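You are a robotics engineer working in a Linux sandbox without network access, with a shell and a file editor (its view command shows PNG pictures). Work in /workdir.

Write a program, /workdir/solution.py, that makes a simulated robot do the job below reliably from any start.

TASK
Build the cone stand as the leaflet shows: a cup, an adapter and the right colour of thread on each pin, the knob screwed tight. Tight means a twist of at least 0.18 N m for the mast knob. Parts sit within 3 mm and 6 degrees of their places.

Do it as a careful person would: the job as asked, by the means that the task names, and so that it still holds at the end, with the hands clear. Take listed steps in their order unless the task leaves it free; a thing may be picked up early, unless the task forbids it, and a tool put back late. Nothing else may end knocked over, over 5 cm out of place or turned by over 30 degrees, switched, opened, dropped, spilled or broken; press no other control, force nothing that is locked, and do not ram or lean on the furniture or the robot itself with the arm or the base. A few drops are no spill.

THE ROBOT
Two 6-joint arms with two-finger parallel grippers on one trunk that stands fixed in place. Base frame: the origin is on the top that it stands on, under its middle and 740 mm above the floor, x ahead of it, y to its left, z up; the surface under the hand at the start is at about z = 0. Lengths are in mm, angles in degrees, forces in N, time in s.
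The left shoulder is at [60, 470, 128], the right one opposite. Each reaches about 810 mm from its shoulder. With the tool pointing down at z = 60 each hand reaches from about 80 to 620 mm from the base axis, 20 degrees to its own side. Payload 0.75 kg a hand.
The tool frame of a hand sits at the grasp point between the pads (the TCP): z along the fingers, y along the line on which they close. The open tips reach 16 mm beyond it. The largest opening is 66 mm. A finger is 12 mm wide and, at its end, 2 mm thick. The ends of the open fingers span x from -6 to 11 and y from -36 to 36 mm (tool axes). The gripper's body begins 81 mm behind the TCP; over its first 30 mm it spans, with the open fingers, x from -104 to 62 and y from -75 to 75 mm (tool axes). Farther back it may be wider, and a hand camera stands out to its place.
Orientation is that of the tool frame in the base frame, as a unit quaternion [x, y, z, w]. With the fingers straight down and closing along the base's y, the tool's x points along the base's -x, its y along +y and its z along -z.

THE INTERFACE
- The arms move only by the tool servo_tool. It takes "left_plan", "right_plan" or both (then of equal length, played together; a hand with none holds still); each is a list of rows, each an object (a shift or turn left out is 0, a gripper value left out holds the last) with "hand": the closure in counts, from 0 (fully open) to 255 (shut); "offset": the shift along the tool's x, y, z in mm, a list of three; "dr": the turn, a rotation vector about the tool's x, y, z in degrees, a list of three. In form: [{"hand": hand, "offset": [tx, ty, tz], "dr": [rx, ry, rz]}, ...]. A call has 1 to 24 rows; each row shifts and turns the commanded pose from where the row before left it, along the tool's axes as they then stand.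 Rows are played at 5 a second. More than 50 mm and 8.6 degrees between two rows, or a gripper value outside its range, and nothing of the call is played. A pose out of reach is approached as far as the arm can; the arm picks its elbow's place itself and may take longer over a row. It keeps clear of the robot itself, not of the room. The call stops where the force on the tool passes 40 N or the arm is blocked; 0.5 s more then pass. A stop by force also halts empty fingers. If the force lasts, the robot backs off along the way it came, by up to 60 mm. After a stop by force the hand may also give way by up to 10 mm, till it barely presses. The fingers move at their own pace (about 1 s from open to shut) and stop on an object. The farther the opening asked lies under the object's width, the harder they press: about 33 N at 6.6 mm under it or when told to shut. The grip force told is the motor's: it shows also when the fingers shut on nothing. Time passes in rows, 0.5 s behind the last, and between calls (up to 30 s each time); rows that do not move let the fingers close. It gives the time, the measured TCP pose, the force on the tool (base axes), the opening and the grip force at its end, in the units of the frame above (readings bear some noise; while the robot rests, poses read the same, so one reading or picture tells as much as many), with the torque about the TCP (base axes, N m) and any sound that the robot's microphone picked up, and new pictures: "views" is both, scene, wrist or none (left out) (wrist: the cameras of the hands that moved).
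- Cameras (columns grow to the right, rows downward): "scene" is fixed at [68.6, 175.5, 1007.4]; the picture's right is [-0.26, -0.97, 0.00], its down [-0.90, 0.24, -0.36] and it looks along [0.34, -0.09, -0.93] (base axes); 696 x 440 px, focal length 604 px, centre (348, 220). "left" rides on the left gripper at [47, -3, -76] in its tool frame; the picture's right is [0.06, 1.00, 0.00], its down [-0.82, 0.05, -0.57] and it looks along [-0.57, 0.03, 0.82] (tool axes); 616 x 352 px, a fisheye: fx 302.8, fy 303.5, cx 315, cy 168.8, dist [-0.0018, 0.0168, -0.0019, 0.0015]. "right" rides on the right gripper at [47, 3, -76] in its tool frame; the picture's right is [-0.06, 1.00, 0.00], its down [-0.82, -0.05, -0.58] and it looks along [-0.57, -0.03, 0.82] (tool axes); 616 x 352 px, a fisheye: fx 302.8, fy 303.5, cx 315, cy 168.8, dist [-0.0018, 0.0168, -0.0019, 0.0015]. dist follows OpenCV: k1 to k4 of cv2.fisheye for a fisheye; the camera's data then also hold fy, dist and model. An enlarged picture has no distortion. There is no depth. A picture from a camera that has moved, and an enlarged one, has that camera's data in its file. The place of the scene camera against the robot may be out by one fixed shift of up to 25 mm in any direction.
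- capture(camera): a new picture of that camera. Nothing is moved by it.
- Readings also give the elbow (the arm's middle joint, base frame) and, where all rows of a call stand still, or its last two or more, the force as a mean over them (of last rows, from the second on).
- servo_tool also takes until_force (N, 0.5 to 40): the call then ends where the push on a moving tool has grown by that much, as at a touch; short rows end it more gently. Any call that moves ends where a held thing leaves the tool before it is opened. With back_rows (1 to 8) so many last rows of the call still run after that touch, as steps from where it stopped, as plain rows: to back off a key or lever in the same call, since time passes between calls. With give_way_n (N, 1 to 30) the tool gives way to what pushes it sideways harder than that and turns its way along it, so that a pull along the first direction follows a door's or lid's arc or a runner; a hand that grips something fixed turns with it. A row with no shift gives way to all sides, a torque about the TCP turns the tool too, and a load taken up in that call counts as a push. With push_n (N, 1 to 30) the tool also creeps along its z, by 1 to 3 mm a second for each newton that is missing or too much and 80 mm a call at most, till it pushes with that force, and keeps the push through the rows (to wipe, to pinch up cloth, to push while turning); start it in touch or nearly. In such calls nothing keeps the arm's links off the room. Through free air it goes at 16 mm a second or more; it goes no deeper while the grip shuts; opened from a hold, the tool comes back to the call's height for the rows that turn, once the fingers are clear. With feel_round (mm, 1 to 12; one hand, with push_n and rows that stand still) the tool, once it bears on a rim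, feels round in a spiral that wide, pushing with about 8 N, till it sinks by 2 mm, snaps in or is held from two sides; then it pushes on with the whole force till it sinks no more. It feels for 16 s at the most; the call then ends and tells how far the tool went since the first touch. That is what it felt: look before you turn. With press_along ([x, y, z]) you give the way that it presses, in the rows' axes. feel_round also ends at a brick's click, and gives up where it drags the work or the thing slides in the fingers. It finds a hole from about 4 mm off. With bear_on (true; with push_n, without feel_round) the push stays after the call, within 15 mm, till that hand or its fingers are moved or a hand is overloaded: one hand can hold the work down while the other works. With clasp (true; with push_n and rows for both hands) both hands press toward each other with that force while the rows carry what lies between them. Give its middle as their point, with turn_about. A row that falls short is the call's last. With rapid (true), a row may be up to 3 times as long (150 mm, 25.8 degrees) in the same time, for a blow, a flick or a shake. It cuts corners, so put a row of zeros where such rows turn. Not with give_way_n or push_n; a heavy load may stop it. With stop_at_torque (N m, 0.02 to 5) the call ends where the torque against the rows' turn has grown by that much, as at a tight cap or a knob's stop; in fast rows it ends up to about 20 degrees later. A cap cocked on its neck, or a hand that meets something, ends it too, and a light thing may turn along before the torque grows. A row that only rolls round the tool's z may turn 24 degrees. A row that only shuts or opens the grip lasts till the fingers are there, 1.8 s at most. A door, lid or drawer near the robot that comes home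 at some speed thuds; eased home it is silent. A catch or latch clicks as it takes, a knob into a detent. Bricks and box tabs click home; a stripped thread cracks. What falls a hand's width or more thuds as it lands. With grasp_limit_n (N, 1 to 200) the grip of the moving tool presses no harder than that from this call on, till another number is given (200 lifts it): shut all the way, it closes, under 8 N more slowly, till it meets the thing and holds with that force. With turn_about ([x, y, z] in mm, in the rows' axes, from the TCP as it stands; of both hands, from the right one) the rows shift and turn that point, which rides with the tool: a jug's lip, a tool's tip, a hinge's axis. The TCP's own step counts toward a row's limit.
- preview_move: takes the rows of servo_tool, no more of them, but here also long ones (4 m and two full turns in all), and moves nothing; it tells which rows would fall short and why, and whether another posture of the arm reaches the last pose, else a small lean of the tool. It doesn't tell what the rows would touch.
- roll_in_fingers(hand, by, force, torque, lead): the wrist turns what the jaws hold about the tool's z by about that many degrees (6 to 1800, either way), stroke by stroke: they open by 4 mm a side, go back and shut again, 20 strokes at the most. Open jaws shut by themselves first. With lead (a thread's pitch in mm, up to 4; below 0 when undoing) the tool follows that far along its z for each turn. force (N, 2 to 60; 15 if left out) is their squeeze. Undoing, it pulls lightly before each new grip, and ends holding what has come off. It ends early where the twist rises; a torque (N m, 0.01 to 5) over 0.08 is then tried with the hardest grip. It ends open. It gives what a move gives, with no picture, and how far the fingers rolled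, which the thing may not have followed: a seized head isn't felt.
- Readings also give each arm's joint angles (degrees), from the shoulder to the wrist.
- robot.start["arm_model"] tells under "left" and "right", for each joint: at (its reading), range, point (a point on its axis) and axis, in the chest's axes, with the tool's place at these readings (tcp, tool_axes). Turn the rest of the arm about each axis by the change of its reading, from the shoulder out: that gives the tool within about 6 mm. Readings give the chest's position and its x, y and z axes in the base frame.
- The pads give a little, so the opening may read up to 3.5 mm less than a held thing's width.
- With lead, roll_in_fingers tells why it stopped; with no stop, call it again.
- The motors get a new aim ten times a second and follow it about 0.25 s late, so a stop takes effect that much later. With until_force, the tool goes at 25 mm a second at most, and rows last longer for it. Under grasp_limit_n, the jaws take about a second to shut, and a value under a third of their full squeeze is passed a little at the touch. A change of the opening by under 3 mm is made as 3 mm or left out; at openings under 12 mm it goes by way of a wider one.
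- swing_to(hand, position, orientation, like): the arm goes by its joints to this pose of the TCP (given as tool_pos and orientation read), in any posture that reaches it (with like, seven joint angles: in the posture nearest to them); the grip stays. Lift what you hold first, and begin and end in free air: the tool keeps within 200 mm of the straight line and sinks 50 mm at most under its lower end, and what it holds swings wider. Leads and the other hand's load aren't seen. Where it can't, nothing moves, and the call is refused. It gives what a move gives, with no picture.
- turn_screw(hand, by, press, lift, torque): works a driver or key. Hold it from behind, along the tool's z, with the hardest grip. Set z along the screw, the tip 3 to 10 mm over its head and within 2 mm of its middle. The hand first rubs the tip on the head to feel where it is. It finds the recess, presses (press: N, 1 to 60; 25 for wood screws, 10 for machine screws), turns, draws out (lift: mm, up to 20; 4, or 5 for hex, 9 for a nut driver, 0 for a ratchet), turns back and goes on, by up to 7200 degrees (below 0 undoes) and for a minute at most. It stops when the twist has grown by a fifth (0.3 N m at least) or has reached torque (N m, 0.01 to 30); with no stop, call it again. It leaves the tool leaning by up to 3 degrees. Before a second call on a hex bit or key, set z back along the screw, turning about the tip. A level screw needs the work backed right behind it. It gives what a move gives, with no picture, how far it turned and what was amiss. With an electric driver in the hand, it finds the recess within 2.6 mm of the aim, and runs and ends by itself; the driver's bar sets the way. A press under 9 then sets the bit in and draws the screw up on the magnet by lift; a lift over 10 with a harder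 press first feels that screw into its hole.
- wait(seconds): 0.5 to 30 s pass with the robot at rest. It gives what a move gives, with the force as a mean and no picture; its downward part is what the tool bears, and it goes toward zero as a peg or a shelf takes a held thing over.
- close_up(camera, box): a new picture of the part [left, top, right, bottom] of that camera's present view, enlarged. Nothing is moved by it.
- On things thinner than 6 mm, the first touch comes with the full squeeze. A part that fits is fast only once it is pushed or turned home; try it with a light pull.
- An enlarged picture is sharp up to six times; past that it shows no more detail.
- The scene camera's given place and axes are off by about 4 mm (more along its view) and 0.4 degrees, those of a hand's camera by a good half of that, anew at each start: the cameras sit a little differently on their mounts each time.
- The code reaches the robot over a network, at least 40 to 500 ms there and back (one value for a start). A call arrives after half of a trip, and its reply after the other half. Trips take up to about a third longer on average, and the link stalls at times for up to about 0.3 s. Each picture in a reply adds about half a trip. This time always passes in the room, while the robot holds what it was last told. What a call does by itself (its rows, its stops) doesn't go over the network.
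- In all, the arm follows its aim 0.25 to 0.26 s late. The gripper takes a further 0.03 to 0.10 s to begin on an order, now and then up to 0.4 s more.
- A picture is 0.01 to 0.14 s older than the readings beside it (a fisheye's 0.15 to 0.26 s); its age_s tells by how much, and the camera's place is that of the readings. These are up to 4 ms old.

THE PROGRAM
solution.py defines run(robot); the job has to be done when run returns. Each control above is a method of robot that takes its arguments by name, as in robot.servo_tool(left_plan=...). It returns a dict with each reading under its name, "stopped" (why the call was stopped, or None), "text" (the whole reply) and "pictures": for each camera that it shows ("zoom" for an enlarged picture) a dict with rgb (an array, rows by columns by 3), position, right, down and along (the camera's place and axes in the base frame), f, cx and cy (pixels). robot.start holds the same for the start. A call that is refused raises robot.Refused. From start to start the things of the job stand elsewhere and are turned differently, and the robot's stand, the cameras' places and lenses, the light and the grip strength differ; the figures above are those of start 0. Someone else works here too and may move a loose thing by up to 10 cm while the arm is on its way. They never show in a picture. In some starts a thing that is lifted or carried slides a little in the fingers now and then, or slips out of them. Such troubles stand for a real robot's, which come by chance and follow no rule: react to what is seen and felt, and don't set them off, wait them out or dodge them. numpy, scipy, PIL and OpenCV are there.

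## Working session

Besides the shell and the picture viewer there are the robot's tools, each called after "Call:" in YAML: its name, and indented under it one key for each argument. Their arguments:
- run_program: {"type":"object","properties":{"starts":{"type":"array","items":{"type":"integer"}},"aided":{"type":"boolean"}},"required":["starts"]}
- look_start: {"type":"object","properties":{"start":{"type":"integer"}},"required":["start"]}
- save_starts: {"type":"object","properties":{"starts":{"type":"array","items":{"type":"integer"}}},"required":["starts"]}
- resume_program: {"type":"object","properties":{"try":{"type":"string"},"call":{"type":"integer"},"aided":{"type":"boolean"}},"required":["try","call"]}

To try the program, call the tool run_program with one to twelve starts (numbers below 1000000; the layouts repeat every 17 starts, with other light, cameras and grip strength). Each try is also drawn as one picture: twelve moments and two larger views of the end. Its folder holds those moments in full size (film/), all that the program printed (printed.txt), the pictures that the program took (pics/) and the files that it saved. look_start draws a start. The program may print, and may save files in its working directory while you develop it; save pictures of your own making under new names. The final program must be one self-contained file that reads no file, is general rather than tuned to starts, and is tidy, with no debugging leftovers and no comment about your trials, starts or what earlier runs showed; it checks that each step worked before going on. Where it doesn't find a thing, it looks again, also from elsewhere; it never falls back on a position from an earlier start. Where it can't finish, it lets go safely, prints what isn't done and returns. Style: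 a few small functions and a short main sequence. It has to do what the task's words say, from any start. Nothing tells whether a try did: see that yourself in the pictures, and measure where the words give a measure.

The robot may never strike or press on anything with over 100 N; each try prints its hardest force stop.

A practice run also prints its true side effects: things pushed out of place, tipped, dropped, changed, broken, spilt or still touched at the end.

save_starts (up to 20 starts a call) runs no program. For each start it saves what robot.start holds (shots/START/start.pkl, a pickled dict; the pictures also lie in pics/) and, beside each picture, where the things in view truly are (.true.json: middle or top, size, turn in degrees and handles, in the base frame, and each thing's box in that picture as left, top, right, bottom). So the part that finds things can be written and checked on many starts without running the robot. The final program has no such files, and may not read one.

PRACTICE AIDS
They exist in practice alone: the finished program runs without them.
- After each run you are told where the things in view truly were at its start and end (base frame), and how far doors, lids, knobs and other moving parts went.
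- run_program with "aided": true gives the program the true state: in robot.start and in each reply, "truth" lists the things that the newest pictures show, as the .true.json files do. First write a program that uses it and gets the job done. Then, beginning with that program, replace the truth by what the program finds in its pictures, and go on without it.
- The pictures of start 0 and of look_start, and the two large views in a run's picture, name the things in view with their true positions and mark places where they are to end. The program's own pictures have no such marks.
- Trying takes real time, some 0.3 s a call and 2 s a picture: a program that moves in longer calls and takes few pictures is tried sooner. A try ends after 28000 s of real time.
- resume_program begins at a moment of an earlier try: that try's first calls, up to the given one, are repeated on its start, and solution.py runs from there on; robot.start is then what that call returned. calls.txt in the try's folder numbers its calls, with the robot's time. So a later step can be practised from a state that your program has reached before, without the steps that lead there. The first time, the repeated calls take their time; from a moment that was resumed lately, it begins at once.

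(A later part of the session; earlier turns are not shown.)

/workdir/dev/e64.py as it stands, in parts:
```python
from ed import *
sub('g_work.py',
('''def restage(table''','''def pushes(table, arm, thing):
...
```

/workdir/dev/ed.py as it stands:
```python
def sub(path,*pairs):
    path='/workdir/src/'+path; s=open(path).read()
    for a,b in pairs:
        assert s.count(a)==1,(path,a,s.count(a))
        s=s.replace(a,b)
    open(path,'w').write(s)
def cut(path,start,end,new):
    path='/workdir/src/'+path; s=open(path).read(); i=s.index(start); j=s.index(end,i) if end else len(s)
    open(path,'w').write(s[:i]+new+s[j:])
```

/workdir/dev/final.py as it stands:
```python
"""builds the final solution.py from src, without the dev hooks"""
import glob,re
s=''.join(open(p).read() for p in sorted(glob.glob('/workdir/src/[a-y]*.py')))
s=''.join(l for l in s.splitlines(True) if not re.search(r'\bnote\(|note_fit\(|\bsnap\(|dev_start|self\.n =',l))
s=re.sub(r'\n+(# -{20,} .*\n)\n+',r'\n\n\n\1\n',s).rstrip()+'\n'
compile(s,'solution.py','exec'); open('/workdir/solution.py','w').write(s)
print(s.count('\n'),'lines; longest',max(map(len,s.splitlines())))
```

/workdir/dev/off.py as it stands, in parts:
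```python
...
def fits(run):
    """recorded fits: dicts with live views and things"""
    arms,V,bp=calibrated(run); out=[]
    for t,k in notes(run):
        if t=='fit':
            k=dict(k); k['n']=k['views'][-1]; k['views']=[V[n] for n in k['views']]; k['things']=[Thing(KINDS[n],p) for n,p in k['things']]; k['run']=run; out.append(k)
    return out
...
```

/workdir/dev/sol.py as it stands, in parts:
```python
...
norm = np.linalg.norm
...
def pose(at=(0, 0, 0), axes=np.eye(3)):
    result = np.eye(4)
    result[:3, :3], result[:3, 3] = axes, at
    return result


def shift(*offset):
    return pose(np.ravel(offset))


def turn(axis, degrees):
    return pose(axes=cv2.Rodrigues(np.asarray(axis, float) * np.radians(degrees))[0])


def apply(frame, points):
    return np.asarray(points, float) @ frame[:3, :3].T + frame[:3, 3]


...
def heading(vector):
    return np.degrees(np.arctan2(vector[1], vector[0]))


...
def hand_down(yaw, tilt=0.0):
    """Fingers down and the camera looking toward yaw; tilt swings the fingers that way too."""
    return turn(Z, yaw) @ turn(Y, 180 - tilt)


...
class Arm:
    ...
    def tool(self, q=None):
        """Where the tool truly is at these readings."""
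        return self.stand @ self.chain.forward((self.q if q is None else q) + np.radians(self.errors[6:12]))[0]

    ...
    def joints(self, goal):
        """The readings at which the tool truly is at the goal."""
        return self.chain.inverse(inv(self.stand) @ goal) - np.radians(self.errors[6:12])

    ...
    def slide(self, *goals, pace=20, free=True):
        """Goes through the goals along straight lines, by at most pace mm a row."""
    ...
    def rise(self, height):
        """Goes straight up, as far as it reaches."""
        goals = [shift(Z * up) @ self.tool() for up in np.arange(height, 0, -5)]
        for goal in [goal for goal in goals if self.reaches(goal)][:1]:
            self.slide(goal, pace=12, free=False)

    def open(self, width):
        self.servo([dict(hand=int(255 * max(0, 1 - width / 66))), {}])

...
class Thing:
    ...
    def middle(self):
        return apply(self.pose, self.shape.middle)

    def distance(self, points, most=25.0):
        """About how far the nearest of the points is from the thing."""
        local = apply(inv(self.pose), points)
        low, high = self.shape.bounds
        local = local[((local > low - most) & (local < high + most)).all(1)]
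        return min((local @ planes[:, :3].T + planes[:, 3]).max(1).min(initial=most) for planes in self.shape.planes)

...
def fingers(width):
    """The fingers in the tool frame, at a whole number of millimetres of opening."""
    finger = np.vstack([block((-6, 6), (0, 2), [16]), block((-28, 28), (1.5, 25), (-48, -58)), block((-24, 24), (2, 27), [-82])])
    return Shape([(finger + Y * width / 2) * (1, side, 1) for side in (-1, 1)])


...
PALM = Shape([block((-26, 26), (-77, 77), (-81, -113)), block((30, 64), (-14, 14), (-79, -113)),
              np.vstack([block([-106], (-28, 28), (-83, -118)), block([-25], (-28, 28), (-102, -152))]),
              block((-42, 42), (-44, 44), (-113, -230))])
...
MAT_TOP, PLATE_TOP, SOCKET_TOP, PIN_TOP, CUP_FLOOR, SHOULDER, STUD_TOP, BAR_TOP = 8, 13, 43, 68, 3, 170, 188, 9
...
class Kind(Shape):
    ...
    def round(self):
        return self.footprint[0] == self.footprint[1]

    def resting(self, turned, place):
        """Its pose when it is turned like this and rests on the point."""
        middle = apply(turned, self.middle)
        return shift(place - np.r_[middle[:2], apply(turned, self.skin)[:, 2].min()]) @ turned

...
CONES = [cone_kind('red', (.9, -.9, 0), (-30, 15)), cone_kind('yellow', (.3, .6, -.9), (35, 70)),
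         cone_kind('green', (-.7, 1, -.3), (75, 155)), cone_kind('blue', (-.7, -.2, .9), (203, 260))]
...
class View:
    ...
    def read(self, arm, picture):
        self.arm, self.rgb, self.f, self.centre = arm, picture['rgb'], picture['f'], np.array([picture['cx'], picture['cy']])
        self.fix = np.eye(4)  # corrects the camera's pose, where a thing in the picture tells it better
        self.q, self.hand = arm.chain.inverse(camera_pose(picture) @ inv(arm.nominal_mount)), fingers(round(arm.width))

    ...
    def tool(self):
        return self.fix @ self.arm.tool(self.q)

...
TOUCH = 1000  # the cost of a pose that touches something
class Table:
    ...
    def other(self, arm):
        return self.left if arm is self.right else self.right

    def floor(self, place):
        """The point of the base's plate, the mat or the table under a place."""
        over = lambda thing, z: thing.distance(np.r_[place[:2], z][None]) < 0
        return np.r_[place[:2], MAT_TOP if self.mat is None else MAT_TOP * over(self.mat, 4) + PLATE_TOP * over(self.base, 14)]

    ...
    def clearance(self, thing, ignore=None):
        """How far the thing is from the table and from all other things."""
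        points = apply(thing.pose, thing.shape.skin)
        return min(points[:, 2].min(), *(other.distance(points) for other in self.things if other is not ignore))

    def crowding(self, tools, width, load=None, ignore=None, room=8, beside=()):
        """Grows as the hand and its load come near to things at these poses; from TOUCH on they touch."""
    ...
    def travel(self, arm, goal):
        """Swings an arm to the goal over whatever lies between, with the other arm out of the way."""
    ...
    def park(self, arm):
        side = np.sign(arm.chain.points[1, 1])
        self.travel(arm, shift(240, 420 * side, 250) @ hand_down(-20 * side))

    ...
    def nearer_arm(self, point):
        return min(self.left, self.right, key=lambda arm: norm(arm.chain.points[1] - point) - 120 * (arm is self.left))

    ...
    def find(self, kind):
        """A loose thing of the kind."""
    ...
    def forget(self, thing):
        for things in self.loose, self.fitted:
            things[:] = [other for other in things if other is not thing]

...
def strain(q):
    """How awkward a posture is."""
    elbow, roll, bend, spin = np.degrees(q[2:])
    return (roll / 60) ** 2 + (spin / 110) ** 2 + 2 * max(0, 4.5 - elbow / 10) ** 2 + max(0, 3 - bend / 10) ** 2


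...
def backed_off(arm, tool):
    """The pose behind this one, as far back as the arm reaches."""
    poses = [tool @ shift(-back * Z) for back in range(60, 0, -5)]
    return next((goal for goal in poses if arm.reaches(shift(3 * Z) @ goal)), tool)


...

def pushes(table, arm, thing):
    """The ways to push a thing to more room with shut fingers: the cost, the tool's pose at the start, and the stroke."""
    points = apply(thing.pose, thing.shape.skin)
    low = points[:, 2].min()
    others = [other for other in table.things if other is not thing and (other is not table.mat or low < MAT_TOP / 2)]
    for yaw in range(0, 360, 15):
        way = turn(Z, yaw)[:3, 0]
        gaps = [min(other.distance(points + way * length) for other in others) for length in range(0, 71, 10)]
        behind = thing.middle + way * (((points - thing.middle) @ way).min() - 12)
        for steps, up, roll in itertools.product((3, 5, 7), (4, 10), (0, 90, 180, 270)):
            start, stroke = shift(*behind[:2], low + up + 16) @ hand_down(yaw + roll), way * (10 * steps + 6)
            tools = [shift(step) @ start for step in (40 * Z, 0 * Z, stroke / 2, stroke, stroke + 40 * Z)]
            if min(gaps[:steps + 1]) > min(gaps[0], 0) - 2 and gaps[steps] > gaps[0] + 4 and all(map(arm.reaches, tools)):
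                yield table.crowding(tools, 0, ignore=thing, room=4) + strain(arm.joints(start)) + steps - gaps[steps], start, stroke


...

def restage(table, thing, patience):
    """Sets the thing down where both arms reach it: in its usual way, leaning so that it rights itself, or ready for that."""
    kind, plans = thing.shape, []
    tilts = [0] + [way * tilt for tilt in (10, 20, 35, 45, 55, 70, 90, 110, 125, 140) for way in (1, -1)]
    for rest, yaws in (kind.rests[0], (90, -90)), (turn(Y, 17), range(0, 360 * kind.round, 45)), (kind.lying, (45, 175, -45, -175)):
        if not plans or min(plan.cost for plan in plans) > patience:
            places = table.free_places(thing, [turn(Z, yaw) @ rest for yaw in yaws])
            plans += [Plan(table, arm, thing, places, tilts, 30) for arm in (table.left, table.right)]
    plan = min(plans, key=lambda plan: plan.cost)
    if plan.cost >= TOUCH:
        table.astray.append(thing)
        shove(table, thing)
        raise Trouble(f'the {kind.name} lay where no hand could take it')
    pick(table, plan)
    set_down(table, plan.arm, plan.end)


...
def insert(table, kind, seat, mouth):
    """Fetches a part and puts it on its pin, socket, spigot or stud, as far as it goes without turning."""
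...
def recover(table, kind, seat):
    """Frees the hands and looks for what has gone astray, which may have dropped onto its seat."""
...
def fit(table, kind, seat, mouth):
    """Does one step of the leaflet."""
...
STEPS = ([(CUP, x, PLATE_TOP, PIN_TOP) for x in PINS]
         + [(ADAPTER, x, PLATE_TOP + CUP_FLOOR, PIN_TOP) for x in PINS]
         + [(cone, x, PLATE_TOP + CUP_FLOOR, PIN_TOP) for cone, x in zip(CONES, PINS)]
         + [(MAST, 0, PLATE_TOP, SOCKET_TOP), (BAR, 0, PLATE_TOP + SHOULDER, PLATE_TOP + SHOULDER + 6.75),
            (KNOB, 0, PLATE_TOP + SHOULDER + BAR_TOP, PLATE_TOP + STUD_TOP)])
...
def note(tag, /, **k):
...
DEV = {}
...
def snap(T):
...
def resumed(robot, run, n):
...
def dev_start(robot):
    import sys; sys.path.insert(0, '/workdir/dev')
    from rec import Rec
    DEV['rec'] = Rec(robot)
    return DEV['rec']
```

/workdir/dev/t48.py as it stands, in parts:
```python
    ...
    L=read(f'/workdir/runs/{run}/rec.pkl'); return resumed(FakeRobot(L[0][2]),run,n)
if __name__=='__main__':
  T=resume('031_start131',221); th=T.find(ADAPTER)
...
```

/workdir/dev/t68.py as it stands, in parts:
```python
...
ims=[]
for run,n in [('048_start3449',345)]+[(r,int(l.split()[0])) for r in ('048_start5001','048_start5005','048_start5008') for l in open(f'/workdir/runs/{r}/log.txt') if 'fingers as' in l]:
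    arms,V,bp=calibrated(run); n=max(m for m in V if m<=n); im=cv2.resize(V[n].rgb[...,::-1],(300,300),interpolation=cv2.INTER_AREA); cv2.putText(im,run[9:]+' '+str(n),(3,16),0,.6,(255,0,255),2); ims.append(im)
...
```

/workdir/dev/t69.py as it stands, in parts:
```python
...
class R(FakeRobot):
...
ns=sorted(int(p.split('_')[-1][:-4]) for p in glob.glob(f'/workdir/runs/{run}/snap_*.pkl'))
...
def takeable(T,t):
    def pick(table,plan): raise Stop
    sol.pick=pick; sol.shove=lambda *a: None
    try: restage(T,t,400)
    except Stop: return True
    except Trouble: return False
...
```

```bash
cd /workdir/dev; cat > t70.py <<'E'
exec(open('t69.py').read().split('def one')[0])
def place(seed):
    rng=np.random.default_rng(seed); step=[5,6,9,10,14][seed%5]; T=resumed(R(start),run,ns[step]); kind=STEPS[step][0]
    t=T.find(kind); T.forget(t)
    while True:
        p=T.floor(rng.uniform((200,-150),(520,400)))
        if p[2]>MAT_TOP: continue
        t.pose=kind.resting(turn(Z,rng.uniform(0,360))@kind.lying,p)
        pts=apply(t.pose,kind.skin); g=min(o.distance(pts) for o in T.things if o is not T.mat)
        if 0<g<2 and T.clearance(t)>-1: break
    T.loose.insert(0,t); return T,t
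if __name__=='__main__':
  for seed in range(60):
    if seed%5>1: continue
    T,t=place(seed)
    if min(norm(t.middle[:2]-q) for q in np.array([(520,209),(393,-12),(506,15),(288,191),(518,47)]))>2: continue
    nm=lambda o: getattr(o.shape,'name','fix'); pts=apply(t.pose,t.shape.skin)
    opts=sorted(pushes(T,T.nearer_arm(t.middle),t),key=lambda p:p[0])
    print(seed,t.middle.round(),'axis',round(heading(t.pose[:,2])),[(nm(o),round(float(o.distance(pts)),1)) for o in T.things if o is not t and o.distance(pts)<20],len(opts),round(opts[0][0]) if opts else None)
    if opts:
        c,s,k=opts[0]; F=np.vstack([apply(shift(st)@s,fingers(0).skin) for st in (40*Z,0*Z,k/2,k)]); P=np.vstack([apply(shift(st)@s,PALM.skin) for st in (40*Z,0*Z,k/2,k)])
        print('    ',k.round(),[(nm(o),round(float(o.distance(F)),1),round(float(o.distance(P)),1)) for o in T.things if o is not t and min(o.distance(F),o.distance(P)-4)<1])
E
python t70.py
```

```text
5 [520. 209.  18.] axis 84 [('mat', 0.0), ('fix', 1.9), ('bar', 4.5)] 24 1030
     [ 14. -54.   0.] [('fix', 11.4, -9.7)]
6 [393. -12.  18.] axis -172 [('mat', 0.0), ('base', 1.4), ('blue cone', 13.4), ('cup', 11.2)] 0 None
16 [506.  15.  18.] axis -158 [('mat', 0.0), ('bar', 0.6)] 0 None
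40 [288. 191.  18.] axis 97 [('mat', 0.0), ('fix', 0.7), ('mast', 0.5)] 86 1001
     [35. -9.  0.] [('mast', -0.5, 25.0)]
45 [518.  47.  18.] axis -111 [('fix', 16.8), ('mat', 0.0), ('fix', 4.2), ('bar', 1.8)] 0 None
```

```bash
cd /workdir/dev; cat > e65.py <<'E'
from ed import *
cut('g_work.py','def pushes(table','def restage(table','''def pushes(table, thing):
    """The ways to push a thing to more room with shut fingers: the cost, the arm, its tool's first pose and the stroke."""
    points = apply(thing.pose, thing.shape.skin)
    low = points[:, 2].min()
    others = [other for other in table.things if other is not thing and (other is not table.mat or low < MAT_TOP / 2)]
    for way in (turn(Z, yaw)[:3, 0] for yaw in range(0, 360, 15)):
        gaps = [min(other.distance(points + way * length) for other in others) for length in range(0, 71, 10)]
        steps = max(range(2, 8), key=lambda step: gaps[step] - step)
        if min(gaps[:steps + 1]) < min(gaps[0], 0) - 2 or gaps[steps] < gaps[0] + 4:
            continue
        tip, stroke = thing.middle + way * (((points - thing.middle) @ way).min() - 10), way * (10 * steps + 6)
        for arm, tilt, roll in itertools.product((table.left, table.right), (0, 20, 35), (0, 90, 180, 270)):
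            start = shift(*tip[:2], low + 7) @ hand_down(heading(tip - arm.chain.points[1]), tilt) @ turn(Z, roll) @ shift(-16 * Z)
            tools = [start @ shift(-30 * Z)] + [shift(step) @ start for step in (0 * Z, stroke / 2, stroke, stroke + 30 * Z)]
            if all(map(arm.reaches, tools)) and thing.distance(apply(start, fingers(0).skin)) > 0:
                cost = table.crowding(tools, 0, ignore=thing, room=4) + strain(arm.joints(start)) + steps - gaps[steps]
                yield cost, arm, start, stroke


def shove(table, thing):
    """Pushes a thing out of a place where the fingers cannot get round it, if there is a way."""
    cost, arm, start, stroke = min(pushes(table, thing), key=lambda push: push[0], default=(TOUCH, None, None, None))
    note('shove', cost=cost, start=start, stroke=stroke)
    if cost < TOUCH / 2:
        table.travel(arm, backed_off(arm, start))
        arm.open(0)
        arm.slide(start, pace=12)
        arm.slide(shift(stroke) @ start, pace=4, free=False)
        arm.rise(70)
        thing.pose = shift(stroke) @ thing.pose


''')
E
python e65.py; cat ../src/*.py > sol.py; cat > t71.py <<'E'
__name__='x'; exec(open('t70.py').read())
def go(T,t,tag):
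    t0=time.time(); c,arm,s,stroke=min(pushes(T,t),key=lambda p:p[0],default=(TOUCH,None,0,0)); dt=time.time()-t0
    if c>=TOUCH/2: print(tag,'NO PUSH',round(c)); return
    t.pose=t.shape.resting(pose(np.zeros(3),t.pose[:3,:3]),T.floor(t.middle+stroke*(1-6/norm(stroke))))
    print(tag,round(c),arm.side,stroke.round(),s[:3,2].round(2),round(dt,1),takeable(T,t))
for seed in 5,6,16,40,45:
    go(*place(seed),seed)
r='048_start3449'; T=resumed(R(read(f'/workdir/runs/{r}/rec.pkl')[0][2]),r,313); t=T.find(CONES[1])
t.pose=[k for k in fits(r) if k['why']=='adopt'][0]['end']; go(T,t,r)
E
python t71.py
```

```text
5 NO PUSH 1019
6 -6 right [35. -9.  0.] [ 0.  0. -1.] 2.0 True
16 0 left [-25. -25.   0.] [ 0.25 -0.23 -0.94] 2.2 True
40 NO PUSH 1019
45 -5 left [ -0. -66.   0.] [ 0.26 -0.22 -0.94] 1.1 True
048_start3449 NO PUSH 1000
```

```bash
cd /workdir/dev; cat > t72.py <<'E'
__name__='x'; exec(open('t70.py').read())
r='048_start3449'; T=resumed(R(read(f'/workdir/runs/{r}/rec.pkl')[0][2]),r,313); t=T.find(CONES[1])
ks=[k for k in fits(r) if k['why']=='adopt']; print([(k['n'],round(k['score'],2),apply(k['end'],t.shape.middle).round()) for k in ks[:4]])
t.pose=ks[0]['end']; nm=lambda o: getattr(o.shape,'name','fix'); pts=apply(t.pose,t.shape.skin); print(pts[:,2].min(),t.pose[:3,2])
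print([(nm(o),round(float(o.distance(pts)),1)) for o in T.things if o is not t and o.distance(pts)<20])
others=[o for o in T.things if o is not t and o is not T.mat]
for yaw in (-30,-15,0,15,30,165,180,195):
    way=turn(Z,yaw)[:3,0]; print(yaw,np.array([min(o.distance(pts+way*l) for o in others) for l in range(0,71,10)]).round(1))
E
python t72.py
```

```text
[(345, np.float64(0.78), array([ 361., -123.,   28.])), (356, np.float64(0.79), array([ 361., -122.,   28.])), (367, np.float64(0.79), array([ 361., -123.,   28.])), (378, np.float64(0.8), array([ 361., -122.,   28.]))]
8.81953834812321 [-1.    0.05 -0.05]
[('mat', 0.8), ('base', 2.6), ('blue cone', -0.6), ('cup', 7.9)]
-30 [ -0.6  -4.2  -8.5  -9.6 -13.3 -11.3  -4.9   3.7]
-15 [-0.6 -1.9 -3.5 -4.7 -4.4 -0.   5.  12.5]
0 [-0.6  0.6  1.7  2.6  2.8  3.1  3.4  3.8]
15 [-0.6  1.1 -1.2 -2.1 -3.5 -5.4 -6.3 -6.3]
30 [-0.6 -1.  -4.1 -6.1 -6.3 -6.3 -6.3 -6.3]
165 [-0.6  1.  -1.  -2.1 -4.3 -4.3 -0.7  9. ]
180 [-0.6 -1.5 -3.  -3.9 -0.3  3.   5.6 11.3]
195 [ -0.6  -4.1  -7.9 -11.7  -8.2  -0.4   7.9  17.2]
```

```bash
cd /workdir/dev; cat > e66.py <<'E'
from ed import *
sub('g_work.py',('''        gaps = [min(other.distance(points + way * length) for other in others) for length in range(0, 71, 10)]
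        steps = max(range(2, 8), key=lambda step: gaps[step] - step)
        if min(gaps[:steps + 1]) < min(gaps[0], 0) - 2 or gaps[steps] < gaps[0] + 4:
''','''        gaps = np.array([[other.distance(points + way * 10 * step, 20) for other in others] for step in range(9)])
        gains = (gaps - gaps[0]).sum(1) - np.arange(9)
        steps = gains.argmax()
        if gains[steps] < 5 or gaps[:steps + 1].min() < min(gaps[0].min(), 0) - 2:
'''),("+ steps - gaps[steps]","- gains[steps]"))
E
python e66.py; cat ../src/*.py > sol.py; python t71.py; cat > x_shove.py <<'E'
def run(robot):
    global persist
    now=dict(robot.start)
    robot=dev_start(robot); T=resumed(robot,'048_start3449',313); DEV['rec'].n=345
    T.left.reply.update(now); T.left.aim=T.right.aim=None; T.working=T.right
    keep=persist
    persist=lambda t,a,r,n: keep(t,a,r,6)
    T.working=min(T.left,T.right,key=lambda a: abs(a.tool()[1,3]+100))
    t=T.find(CONES[1]); t.pose=shift(363,-124,25)@shift(-t.shape.middle); T.astray.append(t)
    try:
        kind,x,z,mouth=STEPS[9]; recover(T,kind,shift(x,0,z))
        for kind,x,z,mouth in STEPS[9:12]:
            snap(T); fit(T,kind,shift(x,0,z),mouth-z)
    except Trouble as t: print('gave up',t)
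    for action in free_hands, lambda table: table.park(table.right), lambda table: table.park(table.left): action(T)
E
./build.sh /workdir/dev/x_shove.py
```

```text
5 -10 left [ -0. -46.   0.] [ 0.31 -0.15 -0.94] 2.7 False
6 -14 right [25. -7.  0.] [ 0.  0. -1.] 2.9 True
16 NO PUSH 1013
40 NO PUSH 1004
45 -22 left [ -0. -66.   0.] [ 0.26 -0.22 -0.94] 2.0 True
048_start3449 NO PUSH 1099
```

```bash
cd /workdir/dev; cat > e67.py <<'E'
from ed import *
cut('g_work.py','def pushes(table','def shove(table','''def strokes(table, thing):
    """The shifts that would give a thing more room, each with the room that it gains and the point to push from."""
    points = apply(thing.pose, thing.shape.skin)
    low = points[:, 2].min()
    others = [other for other in table.things if other is not thing and (other is not table.mat or low < MAT_TOP / 2)]
    for way in (turn(Z, yaw)[:3, 0] for yaw in range(0, 360, 15)):
        gaps = np.array([[other.distance(points + way * 10 * step, 20) for other in others] for step in range(8)])
        behind = thing.middle + way * (((points - thing.middle) @ way).min() - 10)
        for steps in 2, 3, 4, 5, 7:
            gain = (gaps[steps] - gaps[0]).sum() - steps
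            if gain > 2 and gaps[:steps + 1].min() > min(gaps[0].min(), 0) - 2:
                yield way * (10 * steps + 6), gain, np.r_[behind[:2], low + 7]


def pushes(table, thing):
    """The ways to make those shifts with shut fingers: the cost, the arm, its tool's first pose and the stroke."""
    stances = itertools.product((table.left, table.right), (0, 25), (0, 90, 180, 270))
    for (stroke, gain, tip), (arm, tilt, roll) in itertools.product(strokes(table, thing), stances):
        start = shift(tip) @ hand_down(heading(tip - arm.chain.points[1]), tilt) @ turn(Z, roll) @ shift(-16 * Z)
        tools = [start @ shift(-30 * Z)] + [shift(step) @ start for step in (0 * Z, stroke / 2, stroke, stroke + 30 * Z)]
        if all(map(arm.reaches, tools)) and thing.distance(apply(start, fingers(0).skin)) > 0:
            yield table.crowding(tools, 0, ignore=thing, room=4) + strain(arm.joints(start)) - gain, arm, start, stroke


''')
E
python e67.py; cat ../src/*.py > sol.py; python t71.py; ./build.sh /workdir/dev/x_shove.py
```

```text
5 -5 left [ -0. -46.   0.] [ 0.38 -0.19 -0.91] 3.0 False
6 -14 right [25. -7.  0.] [ 0.  0. -1.] 6.2 True
16 5 left [-25. -25.   0.] [ 0.31 -0.29 -0.91] 2.0 True
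40 NO PUSH 1004
45 -16 left [ -0. -76.   0.] [ 0.32 -0.28 -0.91] 1.6 True
048_start3449 -2 left [36.  0.  0.] [ 0.17 -0.39 -0.91] 0.9 True
```

Call:
resume_program:
  try: "048_start3449"
  call: 345

```text
start 3449: the program ran to its end; ended at 1054 s after 187 calls; force stops 0; side effects: none; picture: runs/049_start3449/film.png
truly, at the start (base frame, mm): cone stand base middle [377.0, 50.0, 42.0], turned -90.0 degrees; spool cup middle [487.0, 255.0, 14.0], turned 90.0 degrees; cone adapter middle [322.0, 260.0, 26.0], turned 90.0 degrees; red embroidery cone middle [463.0, -246.0, 41.0], turned 128.0 degrees; spool cup middle [405.0, 255.0, 14.0], turned 90.0 degrees; cone adapter middle [254.0, 260.0, 26.0], turned 90.0 degrees; yellow embroidery cone middle [457.0, -155.0, 41.0], turned 90.0 degrees; spool cup middle [487.0, 335.0, 14.0], turned 90.0 degrees; cone adapter middle [322.0, 330.0, 26.0], turned 90.0 degrees; green embroidery cone middle [367.0, -233.0, 41.0], turned 90.0 degrees; spool cup middle [405.0, 335.0, 14.0], turned 90.0 degrees; cone adapter middle [254.0, 330.0, 26.0], turned 90.0 degrees; blue embroidery cone middle [367.0, -155.0, 41.0], turned 90.0 degrees; square mast middle [267.0, 46.0, 24.0], turned 130.0 degrees; thread guide bar middle [487.0, 50.0, 23.0], turned -90.0 degrees; mast knob middle [213.0, -87.0, 16.0], turned 170.0 degrees
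truly, at the end (base frame, mm): cone stand base middle [377.0, 50.0, 42.0], turned -90.0 degrees; spool cup middle [377.0, 102.0, 27.0], turned -15.0 degrees; cone adapter middle [377.0, 101.0, 42.0], turned 108.0 degrees; red embroidery cone middle [378.0, 163.0, 57.0], turned -155.0 degrees; spool cup middle [377.0, 164.0, 27.0], turned 15.0 degrees; cone adapter middle [378.0, 164.0, 42.0], turned 93.0 degrees; yellow embroidery cone middle [377.0, 102.0, 57.0], turned -147.0 degrees; spool cup middle [377.0, -64.0, 27.0], turned -45.0 degrees; cone adapter middle [377.0, -2.0, 42.0], turned 99.0 degrees; green embroidery cone middle [377.0, -3.0, 57.0], turned 141.0 degrees; spool cup middle [377.0, -3.0, 27.0], turned -30.0 degrees; cone adapter middle [377.0, -65.0, 42.0], turned 28.0 degrees; blue embroidery cone middle [376.0, -65.0, 57.0], turned 60.0 degrees; square mast middle [267.0, 46.0, 24.0], turned 127.0 degrees; thread guide bar middle [487.0, 50.0, 23.0], turned -90.0 degrees; mast knob middle [213.0, -87.0, 16.0], turned 171.0 degrees
Setback: the yellow cone lay where no hand could take it.
```

```bash
cd /workdir/dev; cp -r ../src src_050; python final.py | tail -3; cp ../solution.py final_050.py; md5sum ../solution.py; grep -nE "note\(|DEV|snap\(|open\(['\"]|/workdir|pickle|dev_start" ../solution.py | head; python -m pyflakes ../solution.py 2>/dev/null | head; grep -c functools ../solution.py; sed -n 1,22p ../solution.py; sed -n '/^def caught/,/^def seated/p' ../solution.py; python -c "
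print([(s,s%17) for s in (6001,6002,6003,6004,6005,6006,6008,6011,6013,6014,6015,6016)])"
```

```text
1522 lines; longest 138
749df0dff86ec4586d5ccd84c842b507  ../solution.py
2
"""Builds the cone stand: cups, adapters, thread cones, mast, guide bar and knob, in the leaflet's order.

Both arms first calibrate themselves by their hand cameras, and the parts are found by fitting their outlines to the
pictures. The left hand fits every part and looks whether it sits. The right hand brings over what lies out of the left
one's reach, watches the close fits from the side, and steadies the guide bar while the knob is tightened.

Lengths are in mm, poses are 4x4 matrices in the base frame, angles are in degrees unless they are joint angles.
"""
import colorsys
import contextlib
import functools
import itertools

import cv2
import numpy as np
from scipy.spatial import ConvexHull
from scipy.spatial.transform import Rotation

X, Y, Z = np.eye(3)
inv = np.linalg.inv
norm = np.linalg.norm

def caught(table, place, mouth):
    """Tries the knob with a light pull and tells whether its thread has caught: then the bar comes along, and is let down again."""
    arm, resting = table.left, table.part(BAR).pose
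    arm.slide(holding(arm, place, mouth + 9), pace=6, free=False)
    bar = Thing(BAR, shift(5 * Z) @ resting)
    score = locate(bar, [View(arm, bar.middle, 65)], arm.body(), (1.5, 1.5, 6, .1, .1, 1.5))
    if score > 0.55 and bar.pose[2, 3] < resting[2, 3] + 5:
        return False
    arm.slide(holding(arm, place, mouth - 4), pace=4, free=False)
    return True


def insert(table, kind, seat, mouth):
    """Fetches a part and puts it on its pin, socket, spigot or stud, as far as it goes without turning."""
    arm = table.left
    seat = inv(table.base.pose) @ fetch(table, kind, table.base.pose @ seat, mouth + HOVER)
    table.travel(arm, holding(arm, table.base.pose @ seat, mouth + HOVER))
    for _ in range(6):
        place = aim(table, arm, seat)
        entered = enter(arm, place, mouth)
        if (entered or caught(table, place, mouth)) if kind is KNOB else (entered and lower(arm, place, mouth)):
            return
        arm.slide(holding(arm, place, mouth + HOVER), pace=12, free=False)
    raise Trouble(f'the {kind.name} does not go home')


def seated(table, thing, seat):
[(6001, 0), (6002, 1), (6003, 2), (6004, 3), (6005, 4), (6006, 5), (6008, 7), (6011, 10), (6013, 12), (6014, 13), (6015, 14), (6016, 15)]
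```

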